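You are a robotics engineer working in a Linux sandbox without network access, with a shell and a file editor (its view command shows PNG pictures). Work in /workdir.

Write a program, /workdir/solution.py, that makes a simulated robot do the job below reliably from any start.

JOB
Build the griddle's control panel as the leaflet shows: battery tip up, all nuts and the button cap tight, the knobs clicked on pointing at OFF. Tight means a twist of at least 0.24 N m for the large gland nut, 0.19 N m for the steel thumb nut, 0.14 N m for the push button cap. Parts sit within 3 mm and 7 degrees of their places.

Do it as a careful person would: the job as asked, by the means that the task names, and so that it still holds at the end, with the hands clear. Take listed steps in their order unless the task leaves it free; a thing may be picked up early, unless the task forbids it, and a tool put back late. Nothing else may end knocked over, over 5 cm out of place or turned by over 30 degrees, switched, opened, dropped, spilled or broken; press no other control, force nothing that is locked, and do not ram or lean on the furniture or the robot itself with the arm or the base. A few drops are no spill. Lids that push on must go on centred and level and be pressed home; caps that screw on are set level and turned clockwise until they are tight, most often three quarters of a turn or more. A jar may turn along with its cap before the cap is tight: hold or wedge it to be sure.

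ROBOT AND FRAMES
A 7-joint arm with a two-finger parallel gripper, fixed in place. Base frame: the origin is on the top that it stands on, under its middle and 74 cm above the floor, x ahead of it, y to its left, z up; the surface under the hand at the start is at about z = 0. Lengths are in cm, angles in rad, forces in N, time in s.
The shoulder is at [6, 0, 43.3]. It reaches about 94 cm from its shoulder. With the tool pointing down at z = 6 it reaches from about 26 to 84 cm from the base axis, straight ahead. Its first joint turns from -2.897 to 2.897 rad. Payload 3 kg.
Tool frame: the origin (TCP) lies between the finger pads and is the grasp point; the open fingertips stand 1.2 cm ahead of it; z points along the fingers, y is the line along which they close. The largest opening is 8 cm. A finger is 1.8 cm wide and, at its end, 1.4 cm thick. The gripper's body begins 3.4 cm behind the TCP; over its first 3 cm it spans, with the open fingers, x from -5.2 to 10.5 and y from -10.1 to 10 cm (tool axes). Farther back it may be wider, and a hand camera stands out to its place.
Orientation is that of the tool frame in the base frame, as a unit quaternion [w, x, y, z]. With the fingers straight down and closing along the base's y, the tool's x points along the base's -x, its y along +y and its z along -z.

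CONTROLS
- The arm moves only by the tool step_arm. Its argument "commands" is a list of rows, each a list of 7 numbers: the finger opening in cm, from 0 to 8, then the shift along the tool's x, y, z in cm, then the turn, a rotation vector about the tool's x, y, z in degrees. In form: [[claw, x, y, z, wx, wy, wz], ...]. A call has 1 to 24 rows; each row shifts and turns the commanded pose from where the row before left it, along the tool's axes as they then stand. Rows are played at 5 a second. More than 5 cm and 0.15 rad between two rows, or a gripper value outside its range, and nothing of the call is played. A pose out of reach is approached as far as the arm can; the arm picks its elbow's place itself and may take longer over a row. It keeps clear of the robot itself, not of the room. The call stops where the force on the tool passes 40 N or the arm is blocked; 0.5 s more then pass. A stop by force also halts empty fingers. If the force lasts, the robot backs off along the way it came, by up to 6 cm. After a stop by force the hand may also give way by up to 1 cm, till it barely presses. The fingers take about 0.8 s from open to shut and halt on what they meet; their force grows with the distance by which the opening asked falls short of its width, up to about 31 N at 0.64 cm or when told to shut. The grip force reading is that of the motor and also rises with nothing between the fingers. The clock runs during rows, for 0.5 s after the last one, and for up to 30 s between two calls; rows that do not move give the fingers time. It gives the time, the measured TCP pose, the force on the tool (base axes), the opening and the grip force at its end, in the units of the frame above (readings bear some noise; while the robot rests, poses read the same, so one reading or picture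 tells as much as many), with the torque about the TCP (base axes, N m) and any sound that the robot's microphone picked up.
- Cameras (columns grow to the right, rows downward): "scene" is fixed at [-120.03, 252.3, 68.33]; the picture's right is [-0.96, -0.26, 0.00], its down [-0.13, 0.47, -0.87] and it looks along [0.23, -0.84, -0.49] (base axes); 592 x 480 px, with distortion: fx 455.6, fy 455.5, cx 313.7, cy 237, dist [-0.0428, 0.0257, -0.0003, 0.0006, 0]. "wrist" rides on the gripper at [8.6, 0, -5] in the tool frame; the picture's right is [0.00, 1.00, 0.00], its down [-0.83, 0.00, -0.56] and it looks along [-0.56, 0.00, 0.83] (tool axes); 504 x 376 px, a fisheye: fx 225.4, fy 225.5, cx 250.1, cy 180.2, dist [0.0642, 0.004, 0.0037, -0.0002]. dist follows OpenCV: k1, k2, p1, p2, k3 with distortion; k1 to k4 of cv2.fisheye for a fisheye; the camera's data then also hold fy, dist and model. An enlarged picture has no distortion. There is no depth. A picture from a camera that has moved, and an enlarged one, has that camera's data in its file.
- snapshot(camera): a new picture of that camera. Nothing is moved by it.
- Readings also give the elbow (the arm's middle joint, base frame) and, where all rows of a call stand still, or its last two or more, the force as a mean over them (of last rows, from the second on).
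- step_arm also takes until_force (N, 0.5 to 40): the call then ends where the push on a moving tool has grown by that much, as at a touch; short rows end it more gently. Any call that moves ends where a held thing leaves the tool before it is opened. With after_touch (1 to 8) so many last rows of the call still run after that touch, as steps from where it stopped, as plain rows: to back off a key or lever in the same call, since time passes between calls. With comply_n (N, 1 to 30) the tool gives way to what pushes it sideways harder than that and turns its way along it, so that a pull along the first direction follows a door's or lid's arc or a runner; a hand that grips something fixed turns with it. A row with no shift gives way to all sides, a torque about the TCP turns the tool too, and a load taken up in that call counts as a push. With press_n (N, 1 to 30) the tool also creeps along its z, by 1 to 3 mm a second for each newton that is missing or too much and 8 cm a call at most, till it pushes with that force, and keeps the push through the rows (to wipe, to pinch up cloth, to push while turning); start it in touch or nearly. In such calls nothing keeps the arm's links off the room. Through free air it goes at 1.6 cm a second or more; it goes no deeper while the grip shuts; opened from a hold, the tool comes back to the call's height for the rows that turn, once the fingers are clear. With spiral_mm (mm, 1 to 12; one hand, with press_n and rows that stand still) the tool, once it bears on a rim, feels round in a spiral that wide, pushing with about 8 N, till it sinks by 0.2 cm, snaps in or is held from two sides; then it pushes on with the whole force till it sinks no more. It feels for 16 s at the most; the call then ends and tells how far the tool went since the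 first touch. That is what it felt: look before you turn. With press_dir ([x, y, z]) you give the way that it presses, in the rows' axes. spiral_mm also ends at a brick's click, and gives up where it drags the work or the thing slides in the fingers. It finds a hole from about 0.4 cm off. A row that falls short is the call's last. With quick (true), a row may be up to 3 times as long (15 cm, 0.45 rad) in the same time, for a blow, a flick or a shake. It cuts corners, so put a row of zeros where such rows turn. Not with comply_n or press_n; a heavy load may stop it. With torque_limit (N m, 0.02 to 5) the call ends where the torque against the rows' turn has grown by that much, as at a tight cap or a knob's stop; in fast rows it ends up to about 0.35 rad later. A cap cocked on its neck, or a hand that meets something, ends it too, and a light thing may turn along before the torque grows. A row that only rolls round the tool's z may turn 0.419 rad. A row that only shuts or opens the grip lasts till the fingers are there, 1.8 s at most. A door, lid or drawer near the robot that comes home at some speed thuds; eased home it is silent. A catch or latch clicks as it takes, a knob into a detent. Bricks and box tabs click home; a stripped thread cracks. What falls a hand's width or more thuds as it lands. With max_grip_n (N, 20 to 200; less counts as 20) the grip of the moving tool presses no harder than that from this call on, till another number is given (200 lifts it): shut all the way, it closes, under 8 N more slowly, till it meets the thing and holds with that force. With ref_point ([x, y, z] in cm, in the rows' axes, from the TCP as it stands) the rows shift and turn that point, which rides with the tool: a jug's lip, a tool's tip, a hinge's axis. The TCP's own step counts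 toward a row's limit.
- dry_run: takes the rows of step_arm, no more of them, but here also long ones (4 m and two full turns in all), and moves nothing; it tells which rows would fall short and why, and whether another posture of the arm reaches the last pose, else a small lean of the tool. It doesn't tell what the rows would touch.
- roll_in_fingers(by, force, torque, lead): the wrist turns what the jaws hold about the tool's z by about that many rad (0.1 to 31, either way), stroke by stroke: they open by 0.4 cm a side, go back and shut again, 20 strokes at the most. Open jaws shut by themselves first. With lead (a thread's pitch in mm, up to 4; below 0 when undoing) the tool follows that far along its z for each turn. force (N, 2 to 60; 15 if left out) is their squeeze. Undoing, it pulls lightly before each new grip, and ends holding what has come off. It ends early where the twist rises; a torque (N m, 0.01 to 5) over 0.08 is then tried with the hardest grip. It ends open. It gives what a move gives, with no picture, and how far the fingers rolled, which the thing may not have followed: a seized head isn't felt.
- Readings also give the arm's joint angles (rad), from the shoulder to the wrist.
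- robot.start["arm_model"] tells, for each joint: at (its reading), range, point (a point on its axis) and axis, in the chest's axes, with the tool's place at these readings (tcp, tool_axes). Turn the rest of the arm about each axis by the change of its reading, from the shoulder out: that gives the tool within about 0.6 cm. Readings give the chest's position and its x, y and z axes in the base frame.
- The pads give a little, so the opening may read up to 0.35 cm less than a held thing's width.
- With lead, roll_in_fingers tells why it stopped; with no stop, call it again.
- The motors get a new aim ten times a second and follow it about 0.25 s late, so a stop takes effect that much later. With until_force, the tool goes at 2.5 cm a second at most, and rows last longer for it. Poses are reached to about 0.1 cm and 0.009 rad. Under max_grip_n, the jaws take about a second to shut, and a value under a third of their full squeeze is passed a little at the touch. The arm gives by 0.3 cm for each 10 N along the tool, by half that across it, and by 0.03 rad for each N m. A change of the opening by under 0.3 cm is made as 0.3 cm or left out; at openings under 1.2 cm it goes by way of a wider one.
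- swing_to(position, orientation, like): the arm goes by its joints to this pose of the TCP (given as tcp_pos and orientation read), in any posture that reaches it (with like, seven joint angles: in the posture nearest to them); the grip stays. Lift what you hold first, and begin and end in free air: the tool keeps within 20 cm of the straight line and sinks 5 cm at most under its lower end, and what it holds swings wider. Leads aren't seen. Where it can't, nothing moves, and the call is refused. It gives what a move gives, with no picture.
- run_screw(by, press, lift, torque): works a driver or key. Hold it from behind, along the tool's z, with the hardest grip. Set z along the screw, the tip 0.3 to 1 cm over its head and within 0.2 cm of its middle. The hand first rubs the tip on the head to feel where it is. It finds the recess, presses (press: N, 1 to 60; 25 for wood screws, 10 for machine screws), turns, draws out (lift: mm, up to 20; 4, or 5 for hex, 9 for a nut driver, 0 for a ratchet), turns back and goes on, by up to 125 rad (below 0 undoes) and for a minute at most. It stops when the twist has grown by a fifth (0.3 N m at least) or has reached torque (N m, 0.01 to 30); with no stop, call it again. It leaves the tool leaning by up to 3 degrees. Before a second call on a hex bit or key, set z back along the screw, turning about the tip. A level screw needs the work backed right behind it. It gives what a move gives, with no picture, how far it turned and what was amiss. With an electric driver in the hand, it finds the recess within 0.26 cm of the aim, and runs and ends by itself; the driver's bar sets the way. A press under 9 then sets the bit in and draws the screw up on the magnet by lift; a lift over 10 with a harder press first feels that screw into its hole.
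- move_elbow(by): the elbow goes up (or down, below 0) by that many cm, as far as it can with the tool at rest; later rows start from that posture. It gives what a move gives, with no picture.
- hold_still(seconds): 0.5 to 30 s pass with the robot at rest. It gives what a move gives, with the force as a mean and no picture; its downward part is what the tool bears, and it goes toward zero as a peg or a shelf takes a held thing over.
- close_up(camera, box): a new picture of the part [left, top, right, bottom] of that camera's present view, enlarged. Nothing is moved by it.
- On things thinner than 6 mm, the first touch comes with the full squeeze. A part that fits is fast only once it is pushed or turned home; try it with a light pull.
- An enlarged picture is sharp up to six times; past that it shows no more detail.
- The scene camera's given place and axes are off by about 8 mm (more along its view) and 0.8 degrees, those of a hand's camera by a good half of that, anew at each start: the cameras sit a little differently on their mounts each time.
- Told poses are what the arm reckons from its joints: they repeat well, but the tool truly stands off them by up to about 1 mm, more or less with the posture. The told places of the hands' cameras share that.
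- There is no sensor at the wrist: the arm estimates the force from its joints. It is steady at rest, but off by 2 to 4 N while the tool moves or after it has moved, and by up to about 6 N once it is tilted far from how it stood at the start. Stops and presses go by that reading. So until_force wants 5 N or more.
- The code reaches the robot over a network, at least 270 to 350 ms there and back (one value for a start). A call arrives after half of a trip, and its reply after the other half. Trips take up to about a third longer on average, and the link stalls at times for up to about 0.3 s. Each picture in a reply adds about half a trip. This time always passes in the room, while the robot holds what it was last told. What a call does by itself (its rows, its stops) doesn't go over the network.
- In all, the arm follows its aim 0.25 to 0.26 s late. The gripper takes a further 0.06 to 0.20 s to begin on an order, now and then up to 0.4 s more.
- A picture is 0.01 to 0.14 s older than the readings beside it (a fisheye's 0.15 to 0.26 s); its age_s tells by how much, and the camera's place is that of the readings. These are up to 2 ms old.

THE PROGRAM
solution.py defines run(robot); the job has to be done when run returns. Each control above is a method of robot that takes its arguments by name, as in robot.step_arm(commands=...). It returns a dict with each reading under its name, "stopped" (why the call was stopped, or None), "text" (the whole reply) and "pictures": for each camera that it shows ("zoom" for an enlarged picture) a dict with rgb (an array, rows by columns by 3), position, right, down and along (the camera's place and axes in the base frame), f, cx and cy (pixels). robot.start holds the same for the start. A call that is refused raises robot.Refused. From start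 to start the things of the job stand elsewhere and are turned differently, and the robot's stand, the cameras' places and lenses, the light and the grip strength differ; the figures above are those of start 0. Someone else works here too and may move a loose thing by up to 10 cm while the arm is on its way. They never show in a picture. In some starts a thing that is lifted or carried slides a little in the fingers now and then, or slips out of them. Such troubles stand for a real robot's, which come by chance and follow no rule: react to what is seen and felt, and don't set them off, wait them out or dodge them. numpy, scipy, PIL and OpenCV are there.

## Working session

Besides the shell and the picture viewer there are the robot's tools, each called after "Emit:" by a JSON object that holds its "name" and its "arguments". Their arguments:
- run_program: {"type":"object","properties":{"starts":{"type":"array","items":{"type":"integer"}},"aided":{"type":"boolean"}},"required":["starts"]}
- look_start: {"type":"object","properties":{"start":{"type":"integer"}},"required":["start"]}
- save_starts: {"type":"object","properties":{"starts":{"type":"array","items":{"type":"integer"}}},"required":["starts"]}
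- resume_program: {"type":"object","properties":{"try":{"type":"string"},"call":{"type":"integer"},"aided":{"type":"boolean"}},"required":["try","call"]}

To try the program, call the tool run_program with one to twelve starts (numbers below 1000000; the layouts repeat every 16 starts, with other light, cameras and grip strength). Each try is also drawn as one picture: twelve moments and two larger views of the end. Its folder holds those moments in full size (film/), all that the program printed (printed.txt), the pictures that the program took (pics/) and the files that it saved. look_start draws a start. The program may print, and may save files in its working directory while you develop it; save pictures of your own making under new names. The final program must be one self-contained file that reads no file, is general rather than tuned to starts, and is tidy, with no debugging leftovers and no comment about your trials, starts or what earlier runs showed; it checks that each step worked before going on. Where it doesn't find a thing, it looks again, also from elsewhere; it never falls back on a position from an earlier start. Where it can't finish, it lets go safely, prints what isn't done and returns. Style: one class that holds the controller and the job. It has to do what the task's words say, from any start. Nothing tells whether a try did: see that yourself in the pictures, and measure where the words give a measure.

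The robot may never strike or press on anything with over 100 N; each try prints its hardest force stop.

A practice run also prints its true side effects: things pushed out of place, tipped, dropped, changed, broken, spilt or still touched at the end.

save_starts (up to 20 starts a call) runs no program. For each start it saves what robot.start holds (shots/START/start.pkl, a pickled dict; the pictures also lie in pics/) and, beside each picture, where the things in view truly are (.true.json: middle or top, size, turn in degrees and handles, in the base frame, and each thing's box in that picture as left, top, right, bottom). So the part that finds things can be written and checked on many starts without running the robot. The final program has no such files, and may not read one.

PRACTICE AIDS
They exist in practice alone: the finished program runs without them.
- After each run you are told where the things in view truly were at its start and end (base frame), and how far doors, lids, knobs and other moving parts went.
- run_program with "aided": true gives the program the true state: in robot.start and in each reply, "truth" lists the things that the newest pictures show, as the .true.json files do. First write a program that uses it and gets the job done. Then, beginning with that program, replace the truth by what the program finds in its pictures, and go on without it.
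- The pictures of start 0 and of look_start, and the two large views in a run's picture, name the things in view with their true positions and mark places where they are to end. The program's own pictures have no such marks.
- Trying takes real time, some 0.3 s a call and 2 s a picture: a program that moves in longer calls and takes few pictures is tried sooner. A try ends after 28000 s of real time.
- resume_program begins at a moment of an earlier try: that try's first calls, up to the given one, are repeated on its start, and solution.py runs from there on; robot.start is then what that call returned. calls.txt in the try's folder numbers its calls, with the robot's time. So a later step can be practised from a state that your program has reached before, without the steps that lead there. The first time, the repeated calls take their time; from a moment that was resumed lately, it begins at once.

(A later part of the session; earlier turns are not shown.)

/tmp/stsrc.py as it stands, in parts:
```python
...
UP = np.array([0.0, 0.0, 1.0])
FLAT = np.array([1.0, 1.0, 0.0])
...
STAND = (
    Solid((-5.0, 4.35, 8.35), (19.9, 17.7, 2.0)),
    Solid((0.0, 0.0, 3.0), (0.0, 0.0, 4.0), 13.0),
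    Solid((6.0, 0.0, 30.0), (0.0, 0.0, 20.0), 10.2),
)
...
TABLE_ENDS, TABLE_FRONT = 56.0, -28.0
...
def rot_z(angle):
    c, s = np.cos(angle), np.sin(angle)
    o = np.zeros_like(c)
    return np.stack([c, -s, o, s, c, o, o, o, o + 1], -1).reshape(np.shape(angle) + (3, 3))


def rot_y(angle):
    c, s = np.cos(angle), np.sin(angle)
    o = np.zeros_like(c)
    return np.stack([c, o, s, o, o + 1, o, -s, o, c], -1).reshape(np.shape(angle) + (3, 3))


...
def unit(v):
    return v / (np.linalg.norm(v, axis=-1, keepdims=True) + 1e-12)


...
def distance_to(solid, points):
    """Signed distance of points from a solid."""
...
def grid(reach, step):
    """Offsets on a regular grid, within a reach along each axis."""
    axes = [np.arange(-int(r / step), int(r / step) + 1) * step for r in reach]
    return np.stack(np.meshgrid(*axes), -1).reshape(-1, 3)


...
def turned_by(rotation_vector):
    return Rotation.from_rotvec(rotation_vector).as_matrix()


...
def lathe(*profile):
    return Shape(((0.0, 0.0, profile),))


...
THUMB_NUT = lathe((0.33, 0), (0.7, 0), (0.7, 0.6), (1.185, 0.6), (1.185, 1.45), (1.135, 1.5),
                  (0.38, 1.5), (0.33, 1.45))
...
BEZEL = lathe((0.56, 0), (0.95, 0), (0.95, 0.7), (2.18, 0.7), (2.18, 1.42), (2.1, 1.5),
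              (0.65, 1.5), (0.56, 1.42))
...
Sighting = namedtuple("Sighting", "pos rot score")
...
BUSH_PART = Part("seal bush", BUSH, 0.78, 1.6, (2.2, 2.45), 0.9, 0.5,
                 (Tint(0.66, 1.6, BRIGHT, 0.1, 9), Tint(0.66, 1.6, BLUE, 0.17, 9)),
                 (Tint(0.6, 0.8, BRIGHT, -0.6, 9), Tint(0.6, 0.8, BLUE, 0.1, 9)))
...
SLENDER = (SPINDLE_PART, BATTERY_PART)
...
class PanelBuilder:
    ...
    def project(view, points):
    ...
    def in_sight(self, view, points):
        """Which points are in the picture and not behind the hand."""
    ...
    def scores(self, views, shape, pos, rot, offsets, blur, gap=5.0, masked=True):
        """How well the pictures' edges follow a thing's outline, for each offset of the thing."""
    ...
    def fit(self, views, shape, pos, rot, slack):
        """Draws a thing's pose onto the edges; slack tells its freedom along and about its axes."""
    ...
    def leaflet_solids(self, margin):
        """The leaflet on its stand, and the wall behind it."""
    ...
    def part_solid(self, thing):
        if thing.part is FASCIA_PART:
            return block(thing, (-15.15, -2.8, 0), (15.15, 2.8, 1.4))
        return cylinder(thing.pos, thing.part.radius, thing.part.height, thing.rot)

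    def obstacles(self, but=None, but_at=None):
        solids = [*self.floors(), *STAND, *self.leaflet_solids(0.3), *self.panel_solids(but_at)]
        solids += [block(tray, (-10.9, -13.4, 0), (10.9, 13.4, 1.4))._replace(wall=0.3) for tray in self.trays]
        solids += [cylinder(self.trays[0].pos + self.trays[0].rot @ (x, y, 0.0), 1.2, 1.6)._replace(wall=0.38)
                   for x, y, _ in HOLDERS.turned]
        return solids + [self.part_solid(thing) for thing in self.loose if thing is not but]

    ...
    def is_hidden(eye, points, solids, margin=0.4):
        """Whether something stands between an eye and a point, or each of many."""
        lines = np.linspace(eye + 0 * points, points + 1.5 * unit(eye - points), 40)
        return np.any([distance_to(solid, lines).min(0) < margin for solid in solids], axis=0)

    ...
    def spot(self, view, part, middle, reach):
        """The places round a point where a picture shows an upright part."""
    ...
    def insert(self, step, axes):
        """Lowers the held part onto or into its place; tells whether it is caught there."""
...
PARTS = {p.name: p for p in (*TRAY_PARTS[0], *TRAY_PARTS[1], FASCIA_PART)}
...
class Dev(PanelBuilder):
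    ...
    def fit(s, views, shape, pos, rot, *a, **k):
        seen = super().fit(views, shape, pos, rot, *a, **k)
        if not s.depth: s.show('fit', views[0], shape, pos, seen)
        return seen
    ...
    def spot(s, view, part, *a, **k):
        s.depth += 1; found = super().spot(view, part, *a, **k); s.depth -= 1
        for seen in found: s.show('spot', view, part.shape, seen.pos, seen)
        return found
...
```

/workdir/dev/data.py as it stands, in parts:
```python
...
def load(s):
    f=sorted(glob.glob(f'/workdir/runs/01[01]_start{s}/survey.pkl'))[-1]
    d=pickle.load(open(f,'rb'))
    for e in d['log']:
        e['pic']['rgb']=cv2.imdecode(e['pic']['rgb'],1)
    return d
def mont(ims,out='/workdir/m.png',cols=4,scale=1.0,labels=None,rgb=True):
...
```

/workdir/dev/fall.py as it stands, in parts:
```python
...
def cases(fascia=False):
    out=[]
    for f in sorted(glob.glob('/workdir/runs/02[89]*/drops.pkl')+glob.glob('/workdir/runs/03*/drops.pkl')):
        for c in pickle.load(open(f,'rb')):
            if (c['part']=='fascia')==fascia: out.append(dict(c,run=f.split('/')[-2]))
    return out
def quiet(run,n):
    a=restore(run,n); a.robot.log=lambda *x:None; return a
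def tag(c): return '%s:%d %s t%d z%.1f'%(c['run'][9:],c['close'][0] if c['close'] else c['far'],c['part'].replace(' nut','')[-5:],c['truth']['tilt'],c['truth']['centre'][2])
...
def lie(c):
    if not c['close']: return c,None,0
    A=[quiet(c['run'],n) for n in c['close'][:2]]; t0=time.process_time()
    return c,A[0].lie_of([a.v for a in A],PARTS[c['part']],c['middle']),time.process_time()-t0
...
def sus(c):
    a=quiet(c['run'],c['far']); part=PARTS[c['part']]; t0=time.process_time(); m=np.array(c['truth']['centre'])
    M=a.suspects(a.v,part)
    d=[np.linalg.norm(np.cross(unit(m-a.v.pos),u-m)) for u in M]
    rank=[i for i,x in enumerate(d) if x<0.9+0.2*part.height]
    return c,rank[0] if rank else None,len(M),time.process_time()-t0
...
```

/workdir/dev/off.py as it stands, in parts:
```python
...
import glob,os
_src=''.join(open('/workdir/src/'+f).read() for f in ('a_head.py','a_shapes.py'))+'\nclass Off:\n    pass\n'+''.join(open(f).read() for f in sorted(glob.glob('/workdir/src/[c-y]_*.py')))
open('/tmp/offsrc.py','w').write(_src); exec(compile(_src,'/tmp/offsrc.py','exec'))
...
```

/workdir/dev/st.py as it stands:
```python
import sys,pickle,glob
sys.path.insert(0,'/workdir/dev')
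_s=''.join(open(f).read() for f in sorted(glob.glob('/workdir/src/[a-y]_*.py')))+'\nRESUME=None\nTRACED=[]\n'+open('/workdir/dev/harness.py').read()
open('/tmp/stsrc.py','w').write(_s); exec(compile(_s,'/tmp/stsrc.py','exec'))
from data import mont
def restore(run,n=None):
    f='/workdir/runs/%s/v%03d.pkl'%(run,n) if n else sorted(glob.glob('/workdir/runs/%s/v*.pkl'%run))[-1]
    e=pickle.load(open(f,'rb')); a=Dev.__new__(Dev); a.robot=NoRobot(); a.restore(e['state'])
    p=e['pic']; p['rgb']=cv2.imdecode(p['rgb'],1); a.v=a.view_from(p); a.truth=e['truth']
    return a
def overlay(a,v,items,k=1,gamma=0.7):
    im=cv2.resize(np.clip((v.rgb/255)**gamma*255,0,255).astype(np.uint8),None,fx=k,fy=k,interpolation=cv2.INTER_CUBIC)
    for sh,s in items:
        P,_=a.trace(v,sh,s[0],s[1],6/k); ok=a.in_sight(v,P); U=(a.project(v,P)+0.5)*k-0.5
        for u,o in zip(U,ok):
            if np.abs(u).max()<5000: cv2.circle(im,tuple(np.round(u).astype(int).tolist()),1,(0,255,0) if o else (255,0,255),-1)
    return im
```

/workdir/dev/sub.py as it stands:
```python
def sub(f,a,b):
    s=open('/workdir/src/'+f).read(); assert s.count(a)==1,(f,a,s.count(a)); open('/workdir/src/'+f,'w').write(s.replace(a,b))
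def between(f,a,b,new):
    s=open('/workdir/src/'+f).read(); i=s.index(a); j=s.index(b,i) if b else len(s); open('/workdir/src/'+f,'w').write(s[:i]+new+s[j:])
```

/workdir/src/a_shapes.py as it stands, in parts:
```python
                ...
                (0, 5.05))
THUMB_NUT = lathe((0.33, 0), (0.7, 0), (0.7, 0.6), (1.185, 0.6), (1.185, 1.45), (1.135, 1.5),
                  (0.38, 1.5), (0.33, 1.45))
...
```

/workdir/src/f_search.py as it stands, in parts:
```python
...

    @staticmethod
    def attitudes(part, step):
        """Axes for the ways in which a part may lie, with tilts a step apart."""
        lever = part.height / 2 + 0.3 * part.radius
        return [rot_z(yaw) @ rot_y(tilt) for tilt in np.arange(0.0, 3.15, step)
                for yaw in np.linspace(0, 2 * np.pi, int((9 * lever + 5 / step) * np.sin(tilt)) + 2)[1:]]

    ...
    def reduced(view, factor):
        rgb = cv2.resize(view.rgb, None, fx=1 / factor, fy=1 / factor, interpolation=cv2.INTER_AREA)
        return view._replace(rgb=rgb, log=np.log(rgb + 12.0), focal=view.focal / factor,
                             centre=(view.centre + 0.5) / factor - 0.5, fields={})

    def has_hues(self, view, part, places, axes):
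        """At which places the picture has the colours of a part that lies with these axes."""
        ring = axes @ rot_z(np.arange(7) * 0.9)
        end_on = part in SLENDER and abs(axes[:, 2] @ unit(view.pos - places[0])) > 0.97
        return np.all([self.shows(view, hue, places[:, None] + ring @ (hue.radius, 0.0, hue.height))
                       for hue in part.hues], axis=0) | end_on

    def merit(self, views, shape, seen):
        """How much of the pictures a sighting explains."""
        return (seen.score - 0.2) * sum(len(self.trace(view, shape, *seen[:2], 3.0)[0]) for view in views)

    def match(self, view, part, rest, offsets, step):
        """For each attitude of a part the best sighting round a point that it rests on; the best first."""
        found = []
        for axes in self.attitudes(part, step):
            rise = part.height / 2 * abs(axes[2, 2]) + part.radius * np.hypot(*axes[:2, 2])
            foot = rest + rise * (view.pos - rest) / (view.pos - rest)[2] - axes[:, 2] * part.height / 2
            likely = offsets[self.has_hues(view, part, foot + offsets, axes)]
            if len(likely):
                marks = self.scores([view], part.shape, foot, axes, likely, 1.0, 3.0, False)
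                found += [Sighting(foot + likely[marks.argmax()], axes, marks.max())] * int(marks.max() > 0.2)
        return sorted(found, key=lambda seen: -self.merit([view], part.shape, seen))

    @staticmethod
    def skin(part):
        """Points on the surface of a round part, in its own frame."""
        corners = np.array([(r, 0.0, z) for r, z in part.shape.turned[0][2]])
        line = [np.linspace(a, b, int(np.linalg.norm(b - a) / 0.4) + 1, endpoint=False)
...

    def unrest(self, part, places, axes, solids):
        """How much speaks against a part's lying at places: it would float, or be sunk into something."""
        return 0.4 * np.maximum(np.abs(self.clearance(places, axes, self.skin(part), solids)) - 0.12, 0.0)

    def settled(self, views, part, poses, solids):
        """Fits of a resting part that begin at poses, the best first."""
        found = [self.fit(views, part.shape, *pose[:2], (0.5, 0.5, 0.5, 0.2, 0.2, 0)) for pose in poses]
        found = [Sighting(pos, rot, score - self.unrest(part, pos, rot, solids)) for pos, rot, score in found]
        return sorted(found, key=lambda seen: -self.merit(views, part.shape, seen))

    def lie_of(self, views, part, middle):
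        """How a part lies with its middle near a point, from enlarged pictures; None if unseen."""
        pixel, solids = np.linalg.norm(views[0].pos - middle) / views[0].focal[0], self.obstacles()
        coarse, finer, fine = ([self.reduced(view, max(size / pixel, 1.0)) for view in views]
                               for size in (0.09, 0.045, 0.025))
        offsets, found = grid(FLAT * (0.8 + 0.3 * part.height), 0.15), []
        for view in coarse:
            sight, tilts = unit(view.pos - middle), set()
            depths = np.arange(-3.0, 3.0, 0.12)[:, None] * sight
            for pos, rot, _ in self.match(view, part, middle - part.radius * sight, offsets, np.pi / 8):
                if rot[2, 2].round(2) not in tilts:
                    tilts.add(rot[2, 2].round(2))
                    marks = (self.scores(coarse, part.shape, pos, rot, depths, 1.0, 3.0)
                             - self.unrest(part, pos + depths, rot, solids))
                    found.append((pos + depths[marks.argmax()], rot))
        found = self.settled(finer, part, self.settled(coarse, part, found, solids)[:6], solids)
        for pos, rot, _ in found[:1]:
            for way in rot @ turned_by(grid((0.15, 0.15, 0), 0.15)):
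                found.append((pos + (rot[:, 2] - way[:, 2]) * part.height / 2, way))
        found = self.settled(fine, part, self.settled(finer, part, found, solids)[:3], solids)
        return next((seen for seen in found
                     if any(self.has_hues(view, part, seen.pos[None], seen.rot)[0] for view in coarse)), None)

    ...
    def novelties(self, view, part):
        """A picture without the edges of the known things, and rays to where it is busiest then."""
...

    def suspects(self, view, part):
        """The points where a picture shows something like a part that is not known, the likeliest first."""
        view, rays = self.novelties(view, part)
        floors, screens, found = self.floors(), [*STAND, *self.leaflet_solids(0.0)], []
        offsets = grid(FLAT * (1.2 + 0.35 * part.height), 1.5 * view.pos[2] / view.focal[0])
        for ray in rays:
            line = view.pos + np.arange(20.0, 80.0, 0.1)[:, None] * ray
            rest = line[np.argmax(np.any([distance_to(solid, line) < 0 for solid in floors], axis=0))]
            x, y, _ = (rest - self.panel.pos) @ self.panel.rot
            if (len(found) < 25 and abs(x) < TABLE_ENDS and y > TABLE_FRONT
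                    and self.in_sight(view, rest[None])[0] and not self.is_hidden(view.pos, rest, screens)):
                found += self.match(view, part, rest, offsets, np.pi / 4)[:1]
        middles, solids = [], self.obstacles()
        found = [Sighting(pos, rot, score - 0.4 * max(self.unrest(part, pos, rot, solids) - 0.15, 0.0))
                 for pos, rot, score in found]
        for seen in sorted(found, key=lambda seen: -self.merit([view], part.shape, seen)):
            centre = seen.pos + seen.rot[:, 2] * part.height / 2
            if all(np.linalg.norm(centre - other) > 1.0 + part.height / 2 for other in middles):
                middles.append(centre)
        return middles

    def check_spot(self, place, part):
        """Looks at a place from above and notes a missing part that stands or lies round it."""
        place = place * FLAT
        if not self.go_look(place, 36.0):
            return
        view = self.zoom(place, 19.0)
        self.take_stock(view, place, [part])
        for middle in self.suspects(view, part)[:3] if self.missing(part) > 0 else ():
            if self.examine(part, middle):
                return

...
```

View /workdir/m.png

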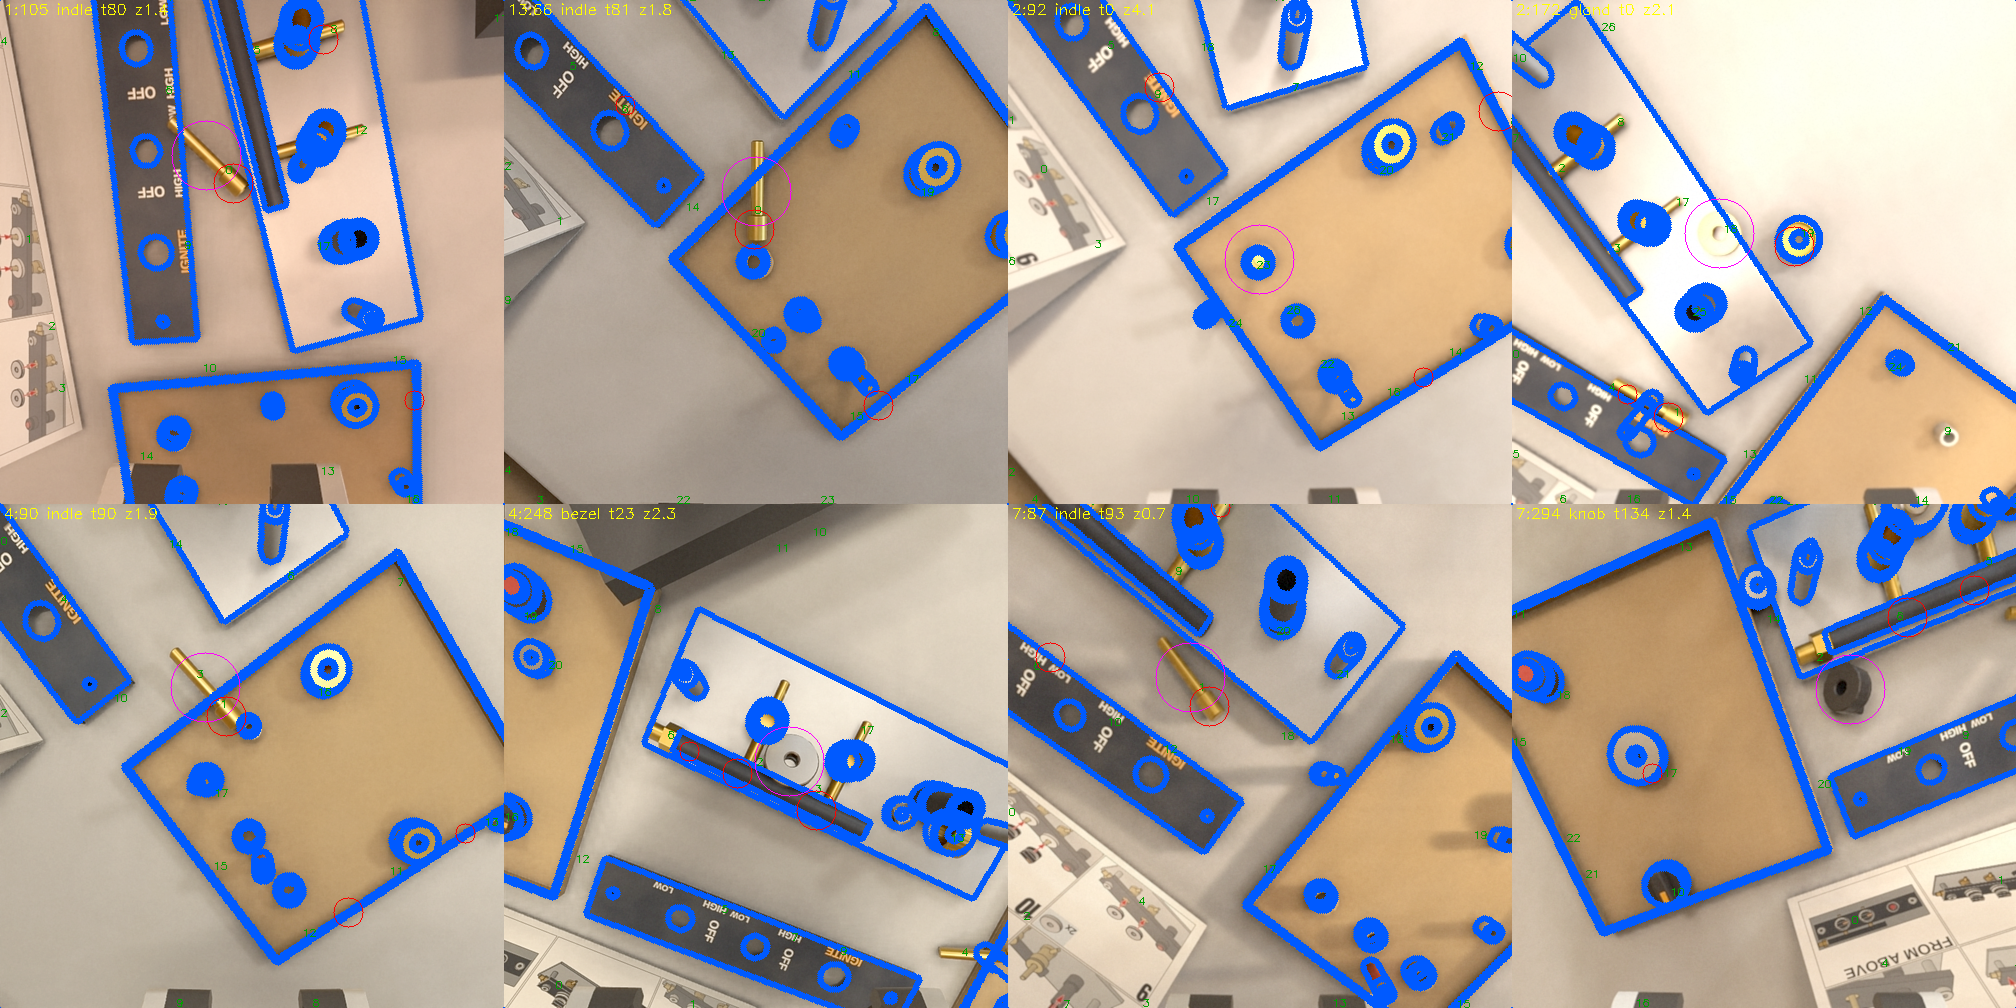

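```bash
cd /workdir; python - <<'E'
import sys; sys.path.insert(0,'dev')
from sub import *
between('f_search.py','    def match(','    @staticmethod\n    def skin','''    def match(self, view, part, rest, offsets, step):
        """For each tilt of a part its best sighting round a point that it rests on; the best first."""
        found, best = [], {}
        for axes in self.attitudes(part, step):
            rise = part.height / 2 * abs(axes[2, 2]) + part.radius * np.hypot(*axes[:2, 2])
            foot = rest + rise * (view.pos - rest) / (view.pos - rest)[2] - axes[:, 2] * part.height / 2
            likely = offsets[self.has_hues(view, part, foot + offsets, axes)]
            if len(likely):
                marks = self.scores([view], part.shape, foot, axes, likely, 1.0, 3.0, False)
                found.append(Sighting(foot + likely[marks.argmax()], axes, marks.max()))
        for seen in sorted(found, key=lambda seen: -seen.score):
            if seen.score > 0.15:
                best.setdefault(seen.rot[2, 2].round(2), seen)
        return list(best.values())

''')
sub('f_search.py','''            sight, tilts = unit(view.pos - middle), set()
''','''            sight = unit(view.pos - middle)
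''')
sub('f_search.py','''                if rot[2, 2].round(2) not in tilts:
                    tilts.add(rot[2, 2].round(2))
                    marks = (self.scores(coarse, part.shape, pos, rot, depths, 1.0, 3.0)
                             - self.unrest(part, pos + depths, rot, solids))
                    found.append((pos + depths[marks.argmax()], rot))
''','''                marks = (self.scores(coarse, part.shape, pos, rot, depths, 1.0, 3.0)
                         - self.unrest(part, pos + depths, rot, solids))
                found.append((pos + depths[marks.argmax()], rot))
''')
between('f_search.py','    def suspects(','    def check_spot','''    def suspects(self, view, part):
        """The points where a picture shows something like a part that is not known, the likeliest first."""
        view, rays = self.novelties(view, part)
        floors, screens, solids = self.floors(), [*STAND, *self.leaflet_solids(0.0)], self.obstacles()
        offsets = grid(FLAT * (1.0 + max(part.radius, 0.35 * part.height)), 1.5 * view.pos[2] / view.focal[0])
        found, middles = [], []
        for ray in rays:
            line = view.pos + np.arange(20.0, 80.0, 0.1)[:, None] * ray
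            rest = line[np.argmax(np.any([distance_to(solid, line) < 0 for solid in floors], axis=0))]
            x, y, _ = (rest - self.panel.pos) @ self.panel.rot
            if (len(found) < 20 and abs(x) < TABLE_ENDS and y > TABLE_FRONT
                    and self.in_sight(view, rest[None])[0] and not self.is_hidden(view.pos, rest, screens)):
                poses = self.match(view, part, rest, offsets, np.pi / 4)
                found += self.settled([view], part, poses, solids, 0.4)[:1]
        for seen in sorted(found, key=lambda seen: -self.merit([view], part.shape, seen)):
            centre = seen.pos + seen.rot[:, 2] * part.height / 2
            if seen.score > 0.2 and all(np.linalg.norm(centre - other) > 2.0 for other in middles):
                middles.append(centre)
        return middles

''')
sub('f_search.py','''    def settled(self, views, part, poses, solids):''','''    def settled(self, views, part, poses, solids, slack=0.12):''')
sub('f_search.py','''        found = [Sighting(pos, rot, score - self.unrest(part, pos, rot, solids)) for pos, rot, score in found]
        return sorted''','''        found = [Sighting(pos, rot, score - self.unrest(part, pos, rot, solids, slack))
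                 for pos, rot, score in found]
        return sorted''')
sub('f_search.py','''def unrest(self, part, places, axes, solids):''','''def unrest(self, part, places, axes, solids, slack=0.12):''')
sub('f_search.py','''solids)) - 0.12, 0.0)''','''solids)) - slack, 0.0)''')
s=open('dev/fall.py').read().replace("M=a.suspects(a.v,part)","""M=[s.pos+part.height/2*UP for s in a.spot(a.v,part,c['place'],20.0) if all(distance_to(a.part_solid(t),s.pos+0.5*UP)>part.radius-0.5 for t in a.loose)]+a.suspects(a.v,part)"""); open('dev/fall.py','w').write(s)
E
time python dev/fall.py sus
```

```text
1:87 indle t0 z4.9 f85 rank 2/9                | 1:105 indle t80 z1.4 f103 rank 1/5             | 1:141  bush t53 z8.1 f139 rank None/11        
1:254 n cap t90 z1.5 f254 rank None/2          | 10:87 indle t104 z1.7 f85 rank 1/7             | 13:66 indle t81 z1.8 f64 rank 1/6             
13:240 n cap t33 z4.8 f238 rank None/6         | 2:92 indle t0 z4.1 f90 rank None/6             | 2:172 gland t0 z2.1 f170 rank None/9          
2:221 thumb t90 z2.3 f219 rank 1/17            | 4:90 indle t90 z1.9 f88 rank 1/11              | 7:87 indle t93 z0.7 f85 rank 1/10             
7:205 thumb t90 z1.1 f205 rank None/15        
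first 69 top3 76 of 82 cpu 12.1
real	8m25.099s
user	15m51.176s
sys	0m41.878s
```

```bash
cd /workdir; time python dev/fall.py lie false
```

```text
1:254 n cap t90 z1.5 none                      | 13:197 thumb t90 z2.3 d0.2 t16 s0.35           | 2:221 thumb t90 z2.3 d0.4 t53 s0.23           
7:205 thumb t90 z1.1 none                      | 7:258 bezel t180 z2.0 d0.2 t17 s0.49          
ok 77 of 82 cpu 4.0 low scores [0.4, 0.49, 0.5, 0.51, 0.52, 0.55, 0.57, 0.58, 0.6, 0.62, 0.62, 0.62]
7:107  bush t0 z2.0 as valve spi 0.54          | 2:128  bush t0 z1.2 as battery 0.51            | 13:197 thumb t90 z2.3 as seal bush 0.49       
7:164 gland t180 z1.3 as button ca 0.49        | 1:328 knob t0 z1.8 as seal bush 0.47           | 7:239 n cap t0 z1.6 as thumb nut 0.45         
2:263 n cap t0 z1.6 as knob 0.42               | 4:229 n cap t0 z1.6 as knob 0.42               | 13:66 indle t81 z1.8 as button ca 0.40        
1:123  bush t0 z1.2 as valve spi 0.40          | 13:123  bush t0 z1.2 as valve spi 0.37         | 4:107  bush t180 z1.2 as valve spi 0.36       
real	4m44.854s
user	9m16.210s
sys	0m3.079s
```

```bash
cd /workdir; python - <<'E'
import sys; sys.path.insert(0,'dev')
from sub import *
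sub('f_search.py','''        end_on = part in SLENDER and abs(axes[:, 2] @ unit(view.pos - places[0])) > 0.97
''','')
sub('f_search.py',''' axis=0) | end_on''',''' axis=0)''')
sub('f_search.py','''            likely = offsets[self.has_hues(view, part, foot + offsets, axes)]
''','''            end_on = part in SLENDER and abs(axes[:, 2] @ unit(view.pos - rest)) > 0.97
            likely = offsets[self.has_hues(view, part, foot + offsets, axes) | end_on]
''')
E
python - <<'E'
import sys; sys.path.insert(0,'/workdir/dev')
from fall import *
for c in cases():
    if tag(c).split()[0] in ('13:197','2:221','7:258'):
        A=[quiet(c['run'],n) for n in c['close'][:2]]; a=A[0]; V=[x.v for x in A]; part=PARTS[c['part']]; m=np.array(c['truth']['centre']); t=np.radians(c['truth']['tilt'])
        px=np.linalg.norm(V[0].pos-m)/V[0].focal[0]; L=[[a.reduced(v,max(s/px,1)) for v in V] for s in (0.09,0.045,0.025)]
        R=[rot_z(y)@rot_y(t) for y in (np.arange(0,6.28,0.1) if t else [0])]
        r=max(R,key=lambda r:a.score(L[1],part.shape,m-r[:,2]*part.height/2,r)); p=m-r[:,2]*part.height/2
        print(tag(c),'start',r[:,2].round(1),[a.score([v],part.shape,p,r).round(2) for v in L[0]],[a.has_hues(v,part,p[None],r) for v in L[0]])
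        for l in L:
            p,r,s=a.fit(l,part.shape,p,r,(0.5,0.5,0.5,.2,.2,0)); print('  ',round(s,2),(p+r[:,2]*part.height/2-m).round(2),np.degrees(np.arccos(r[2,2])).round(),a.unrest(part,p,r,a.obstacles()).round(2),a.merit(l,part.shape,Sighting(p,r,s)).round())
        old=a.settled
        def st(views,part,poses,solids):
            F=old(views,part,poses,solids); print('  >',' | '.join('t%.0f d%.1f s%.2f m%.0f'%(np.degrees(np.arccos(np.clip(s.rot[2,2],-1,1))),np.linalg.norm(s.pos+s.rot[:,2]*part.height/2-m),s.score,a.merit(views,part.shape,s)) for s in F[:8])); return F
        a.settled=st; a.lie_of(V,part,c['middle'])
        for v in L[0]: print('  seeds',[(s.rot[:,2].round(1).tolist(),round(float(s.score),2)) for s in a.match(v,part,m-part.radius*unit(v.pos-m),grid(FLAT*1.2,0.15),np.pi/8) if abs(s.rot[2,2])<0.5 or s.rot[2,2]<-0.99])
E
```

```text
13:197 thumb t90 z2.3 start [-0.8 -0.5  0. ] [np.float64(0.41), np.float64(0.27)] [array([ True]), array([ True])]
   0.38 [-0.07  0.05  0.15] 85.0 0.0 34.0
   0.51 [-0.08  0.09  0.21] 85.0 0.0 108.0
   0.52 [-0.07  0.09  0.22] 86.0 0.0 196.0
  > t47 d0.7 s0.44 m45 | t4 d0.1 s0.42 m40 | t23 d0.2 s0.43 m38 | t45 d0.5 s0.39 m36 | t127 d0.6 s0.35 m27 | t153 d0.2 s0.33 m25 | t158 d0.5 s0.33 m24 | t25 d1.1 s0.33 m22
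  > t20 d0.2 s0.38 m63 | t3 d0.0 s0.35 m51 | t124 d0.7 s0.33 m47 | t49 d0.6 s0.33 m46 | t152 d0.3 s0.32 m44 | t47 d0.8 s0.29 m29
  > t25 d0.2 s0.40 m67 | t19 d0.1 s0.39 m65 | t18 d0.2 s0.38 m64 | t18 d0.2 s0.38 m64 | t15 d0.2 s0.38 m62 | t3 d0.0 s0.36 m54 | t28 d0.2 s0.35 m53 | t15 d0.2 s0.35 m53
  > t16 d0.2 s0.35 m88 | t19 d0.2 s0.32 m72 | t19 d0.2 s0.30 m60
  seeds [([-0.8, -0.4, -0.4], 0.43), ([0.9, 0.5, 0.0], 0.43), ([0.1, -0.9, 0.4], 0.37), ([0.0, -0.0, -1.0], 0.31)]
  seeds [([0.8, 0.5, 0.4], 0.5), ([0.0, -0.0, -1.0], 0.41), ([0.7, 0.7, 0.0], 0.4), ([0.6, -0.7, -0.4], 0.39)]
2:221 thumb t90 z2.3 start [-0.2 -1.   0. ] [np.float64(0.23), np.float64(0.42)] [array([ True]), array([ True])]
   0.37 [-0.04 -0.03  0.1 ] 90.0 0.0 31.0
   0.48 [-0.03 -0.05  0.14] 89.0 0.0 88.0
   0.5 [-0.03 -0.05  0.18] 89.0 0.0 166.0
  > t140 d0.2 s0.37 m35 | t157 d0.2 s0.36 m34 | t153 d0.1 s0.36 m32 | t44 d0.4 s0.35 m30 | t24 d0.2 s0.34 m28 | t176 d0.5 s0.32 m23 | t143 d0.3 s0.31 m23 | t4 d0.3 s0.31 m20
  > t47 d0.4 s0.26 m22 | t151 d0.1 s0.26 m22 | t156 d0.2 s0.26 m22 | t140 d0.2 s0.25 m21 | t28 d0.3 s0.25 m19 | t176 d0.5 s0.20 m-1
  > t39 d0.4 s0.30 m37 | t48 d0.4 s0.28 m30 | t52 d0.4 s0.27 m28 | t39 d0.4 s0.27 m27 | t34 d0.3 s0.27 m25 | t52 d0.4 s0.25 m21 | t47 d0.4 s0.25 m20 | t47 d0.4 s0.25 m20
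  > t53 d0.4 s0.23 m23 | t40 d0.4 s0.23 m21 | t49 d0.4 s0.22 m16
  seeds [([1.0, -0.0, 0.0], 0.41), ([0.0, -0.0, -1.0], 0.37), ([-0.8, 0.4, 0.4], 0.36), ([0.9, 0.3, -0.4], 0.32)]
  seeds [([-0.3, -0.9, 0.0], 0.42), ([0.0, -0.0, -1.0], 0.39), ([-0.7, -0.6, 0.4], 0.37), ([0.9, -0.0, -0.4], 0.35)]
7:258 bezel t180 z2.0 start [ 0. -0. -1.] [np.float64(0.5), np.float64(0.52)] [array([ True]), array([ True])]
   0.55 [ 0.08  0.04 -0.26] 175.0 0.11 89.0
   0.58 [ 0.07 -0.01 -0.17] 175.0 0.07 181.0
   0.66 [ 0.05 -0.03 -0.2 ] 178.0 0.04 380.0
  > t19 d0.2 s0.54 m104 | t37 d0.4 s0.44 m76 | t2 d0.6 s0.46 m73 | t175 d0.4 s0.45 m62 | t160 d0.3 s0.42 m61 | t175 d0.4 s0.44 m59 | t161 d0.4 s0.40 m57 | t2 d0.8 s0.39 m53
  > t18 d0.2 s0.52 m190 | t177 d0.3 s0.54 m157 | t2 d0.6 s0.49 m157 | t177 d0.3 s0.54 m156 | t36 d0.4 s0.40 m122 | t162 d0.3 s0.42 m117
  > t18 d0.2 s0.55 m207 | t18 d0.2 s0.55 m207 | t13 d0.3 s0.55 m206 | t16 d0.2 s0.55 m206 | t18 d0.3 s0.51 m182 | t21 d0.2 s0.50 m179 | t177 d0.3 s0.58 m175 | t177 d0.3 s0.58 m174
  > t17 d0.2 s0.49 m304 | t17 d0.2 s0.49 m304 | t15 d0.2 s0.48 m288
  seeds [([0.0, -0.0, -1.0], 0.56), ([-0.5, 0.8, 0.4], 0.4), ([0.5, -0.8, -0.4], 0.39), ([-1.0, 0.2, 0.0], 0.27)]
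  seeds [([0.0, -0.0, -1.0], 0.61), ([-0.7, -0.7, 0.4], 0.51), ([0.8, 0.5, -0.4], 0.36), ([-0.9, -0.5, 0.0], 0.34)]
```

```bash
cd /workdir; python - <<'E'
import sys; sys.path.insert(0,'/workdir/dev')
from fall import *
ims=[];lab=[]
for c in cases():
    if tag(c).split()[0] in ('2:305','7:258','13:219','7:164','4:107') or c['truth']['tilt']==180:
        A=[quiet(c['run'],n) for n in c['close'][:2]]; a=A[0]; V=[x.v for x in A]; part=PARTS[c['part']]; m=np.array(c['truth']['centre'])
        if part is BUSH_PART: continue
        r=rot_y(np.pi); p=m-r[:,2]*part.height/2
        s=a.fit(V,part.shape,p,r,(0.3,0.3,0,0,0,0)); v=V[1]; im=overlay(a,v,[(part.shape,s)],2); u=(a.project(v,m)*2).astype(int)
        im=cv2.copyMakeBorder(im,300,300,300,300,0)[u[1]:u[1]+600,u[0]:u[0]+600]; ims.append(im); lab.append(tag(c)+' %.2f'%s.score)
mont(ims[:6],cols=3,labels=lab)
E
```

```text
(no output)
```

View /workdir/m.png

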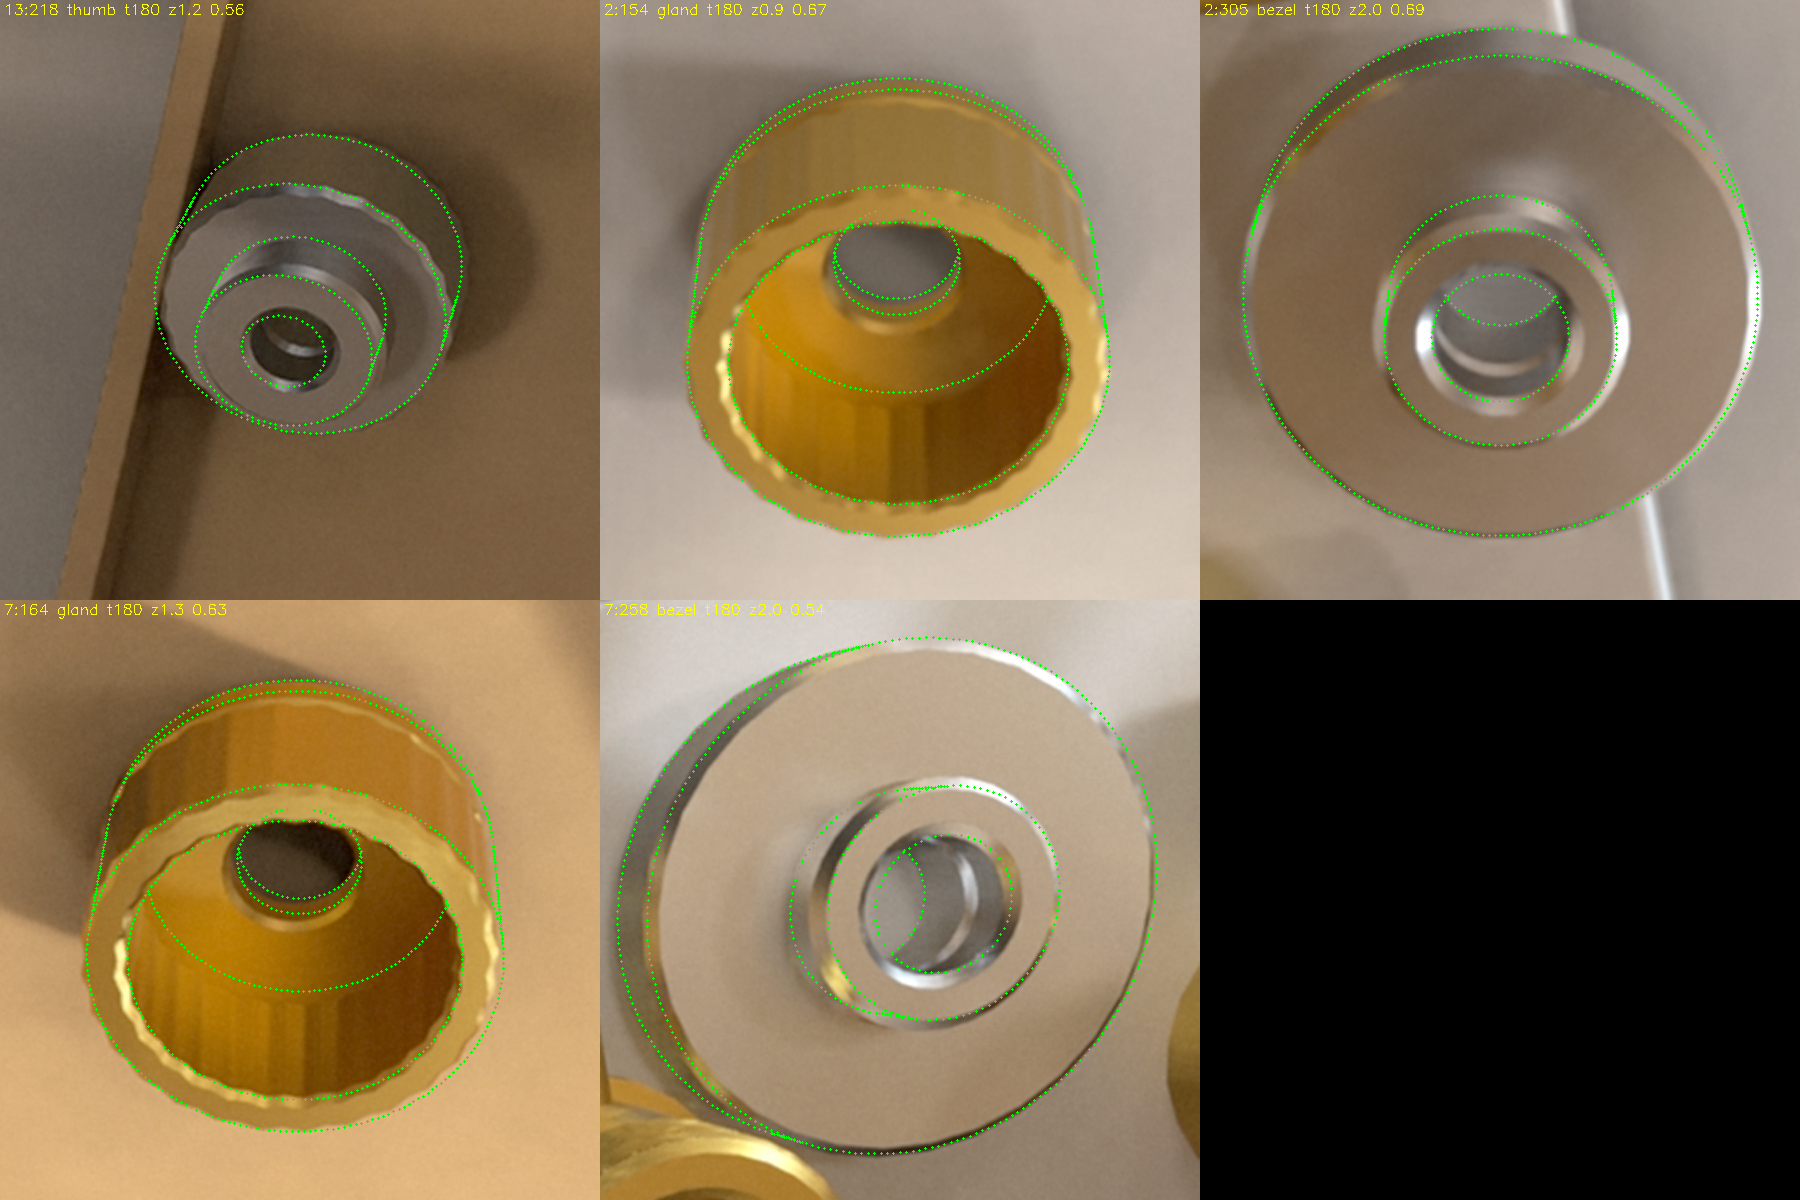

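```bash
cd /workdir; python - <<'E'
import sys; sys.path.insert(0,'/workdir/dev')
from fall import *
def test(name,shapes):
    D=[]
    R={tag(c):s for c,s in pickle.load(open('/tmp/lie.pkl','rb'))}
    for c in cases():
        if c['part']==name and c['close']:
            A=[quiet(c['run'],n) for n in c['close'][:3]]; a=A[0]; part=PARTS[name]; m=np.array(c['truth']['centre']); t=np.radians(c['truth']['tilt'])
            px=np.linalg.norm(A[0].v.pos-m)/A[0].v.focal[0]; V=[a.reduced(x.v,max(0.03/px,1)) for x in A]
            Rs=[rot_z(y)@rot_y(t) for y in (np.arange(0,6.28,0.1) if 0.01<t<3.1 else [0])]
            r=max(Rs,key=lambda r:a.score(V,part.shape,m-r[:,2]*part.height/2,r)); D.append((a,V,m,r,part,c['truth']['tilt']))
    print(name,[d[5] for d in D])
    for sh in shapes:
        S=[a.fit(V,sh,m-r[:,2]*part.height/2,r,(0.3,0.3,0.3,.1,.1,0)) for a,V,m,r,part,t in D]
        print(np.round([s.score for s in S],2),'%.3f'%np.mean([s.score for s in S]),np.round([(s.pos+s.rot[:,2]*0.75-d[2])[2] for s,d in zip(S,D)],2))
test('bezel',[BEZEL]+[lathe((0.57,0.09),(0.66,0),(0.95,0),(1.04,0.09),(1.04,h),(2.09,h),(2.18,h+.09),(2.18,1.42),(2.1,1.5),(0.65,1.5),(0.57,1.42)) for h in (0.5,0.6,0.7)]+[lathe((0.57,0.09),(0.66,0),(0.95,0),(1.04,0.09),(1.04,h),(2.18,h),(2.18,1.42),(2.1,1.5),(0.65,1.5),(0.57,1.42)) for h in (0.5,0.6)])
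test('thumb nut',[THUMB_NUT]+[lathe((0.33,0.05),(0.38,0),(r-.05,0),(r,0.05),(r,h),(1.135,h),(1.185,h+.05),(1.185,1.45),(1.135,1.5),(0.38,1.5),(0.33,1.45)) for r in (0.7,0.75) for h in (0.5,0.6)])
E
```

```text
bezel [0, 26, 4, 0, 0, 0, 0, 180, 23, 9, 180, 0]
[0.68 0.73 0.74 0.71 0.81 0.69 0.75 0.72 0.76 0.7  0.64 0.71] 0.720 [ 0.07  0.04  0.04  0.02 -0.04 -0.05 -0.02 -0.07  0.03  0.03 -0.07 -0.01]
[0.65 0.7  0.74 0.69 0.81 0.68 0.75 0.68 0.75 0.69 0.68 0.69] 0.711 [ 0.07  0.03  0.05  0.01 -0.04 -0.05 -0.   -0.04  0.03  0.02 -0.1  -0.  ]
[0.68 0.73 0.74 0.71 0.82 0.69 0.76 0.7  0.76 0.71 0.7  0.71] 0.728 [ 0.07  0.04  0.04  0.02 -0.04 -0.05 -0.01 -0.01  0.03  0.03 -0.08 -0.01]
[0.67 0.71 0.74 0.68 0.81 0.69 0.66 0.69 0.77 0.71 0.69 0.7 ] 0.709 [ 0.06  0.04  0.03  0.01 -0.05 -0.06 -0.03  0.02  0.02  0.02 -0.04 -0.01]
[0.65 0.67 0.74 0.66 0.79 0.66 0.68 0.65 0.75 0.67 0.63 0.67] 0.685 [ 0.07  0.03  0.05  0.01 -0.04 -0.05 -0.02 -0.05  0.03  0.02 -0.09 -0.01]
[0.66 0.71 0.74 0.69 0.81 0.68 0.76 0.67 0.75 0.7  0.64 0.7 ] 0.710 [ 0.07  0.04  0.05  0.01 -0.04 -0.05 -0.   -0.03  0.03  0.02 -0.08 -0.01]
thumb nut [0, 49, 0, 90, 90, 180, 90, 0, 90, 0, 5]
[0.79 0.58 0.79 0.46 0.49 0.65 0.56 0.58 0.45 0.77 0.67] 0.616 [-0.06  0.08 -0.04  0.09  0.07 -0.02  0.1   0.1   0.07 -0.06 -0.06]
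[0.8  0.59 0.78 0.53 0.58 0.7  0.58 0.58 0.67 0.77 0.67] 0.659 [-0.06  0.09 -0.04  0.08  0.1  -0.04  0.09  0.1   0.11 -0.06 -0.06]
[0.78 0.54 0.79 0.43 0.4  0.68 0.41 0.58 0.42 0.76 0.66] 0.586 [-0.06  0.07 -0.05  0.09  0.11  0.03  0.11  0.1   0.1  -0.06 -0.06]
[0.8  0.6  0.78 0.53 0.57 0.71 0.59 0.58 0.67 0.77 0.67] 0.660 [-0.06  0.08 -0.04  0.07  0.1  -0.03  0.08  0.1   0.1  -0.06 -0.06]
[0.78 0.52 0.79 0.42 0.38 0.7  0.42 0.58 0.41 0.76 0.66] 0.584 [-0.07  0.06 -0.05  0.07  0.08  0.03  0.08  0.1   0.09 -0.06 -0.06]
```

```bash
cd /workdir; python - <<'E'
import sys; sys.path.insert(0,'dev')
from sub import *
between('a_shapes.py','THUMB_NUT = ','CAP = ','''THUMB_NUT = lathe((0.38, 0), (0.67, 0), (0.72, 0.05), (0.72, 0.5), (1.135, 0.5), (1.185, 0.55),
                  (1.185, 1.45), (1.135, 1.5), (0.38, 1.5), (0.33, 1.45), (0.33, 0.05))
''')
between('a_shapes.py','BEZEL = ','KNOB = ','''BEZEL = lathe((0.66, 0), (0.95, 0), (1.04, 0.09), (1.04, 0.6), (2.09, 0.6), (2.18, 0.69),
              (2.18, 1.42), (2.1, 1.5), (0.65, 1.5), (0.57, 1.42), (0.57, 0.09))
''')
between('f_search.py','        coarse, finer, fine = ','        for view in coarse','''        grain = min(0.03 * part.radius + 0.015 * part.height, 0.09)
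        coarse, finer, fine = ([self.reduced(view, max(size / pixel, 1.0)) for view in views]
                               for size in (grain, 0.04, 0.025))
        offsets, found = grid(FLAT * (0.8 + 0.3 * part.height), 1.7 * grain), []
''')
sub('f_search.py','''        for pos, rot, _ in found[:1]:
            for way in rot @ turned_by(grid((0.15, 0.15, 0), 0.15)):''','''        for pos, rot, _ in found[:1] * (part in SLENDER):
            for way in rot @ turned_by(grid((0.15, 0.15, 0), 0.15)):''')
sub('f_search.py','''self.settled(finer, part, found, solids)[:3], solids)''','''self.settled(finer, part, found, solids)[:4], solids)''')
E
time python dev/fall.py lie false
```

```text
1:87 indle t0 z4.9 d4.8 t156 s0.51             | 1:254 n cap t90 z1.5 none                      | 7:205 thumb t90 z1.1 none                     
ok 79 of 82 cpu 4.0 low scores [0.49, 0.49, 0.5, 0.52, 0.56, 0.56, 0.57, 0.58, 0.6, 0.62, 0.62, 0.62]
4:305 knob t33 z3.3 as valve spi 0.50          | 7:164 gland t180 z1.3 as button ca 0.49        | 2:221 thumb t90 z2.3 as seal bush 0.48        
4:229 n cap t0 z1.6 as knob 0.39               | 2:263 n cap t0 z1.6 as knob 0.39               | 1:194 ttery t109 z1.9 as thumb nut 0.39       
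13:66 indle t81 z1.8 as button ca 0.38         | 7:239 n cap t0 z1.6 as thumb nut 0.37          | 7:67 indle t0 z3.7 as seal bush 0.36          
10:294 knob t0 z1.8 as thumb nut 0.36          | 1:328 knob t0 z1.8 as seal bush 0.36           | 13:197 thumb t90 z2.3 as seal bush 0.34       
real	4m53.259s
user	9m25.967s
sys	0m12.430s
```

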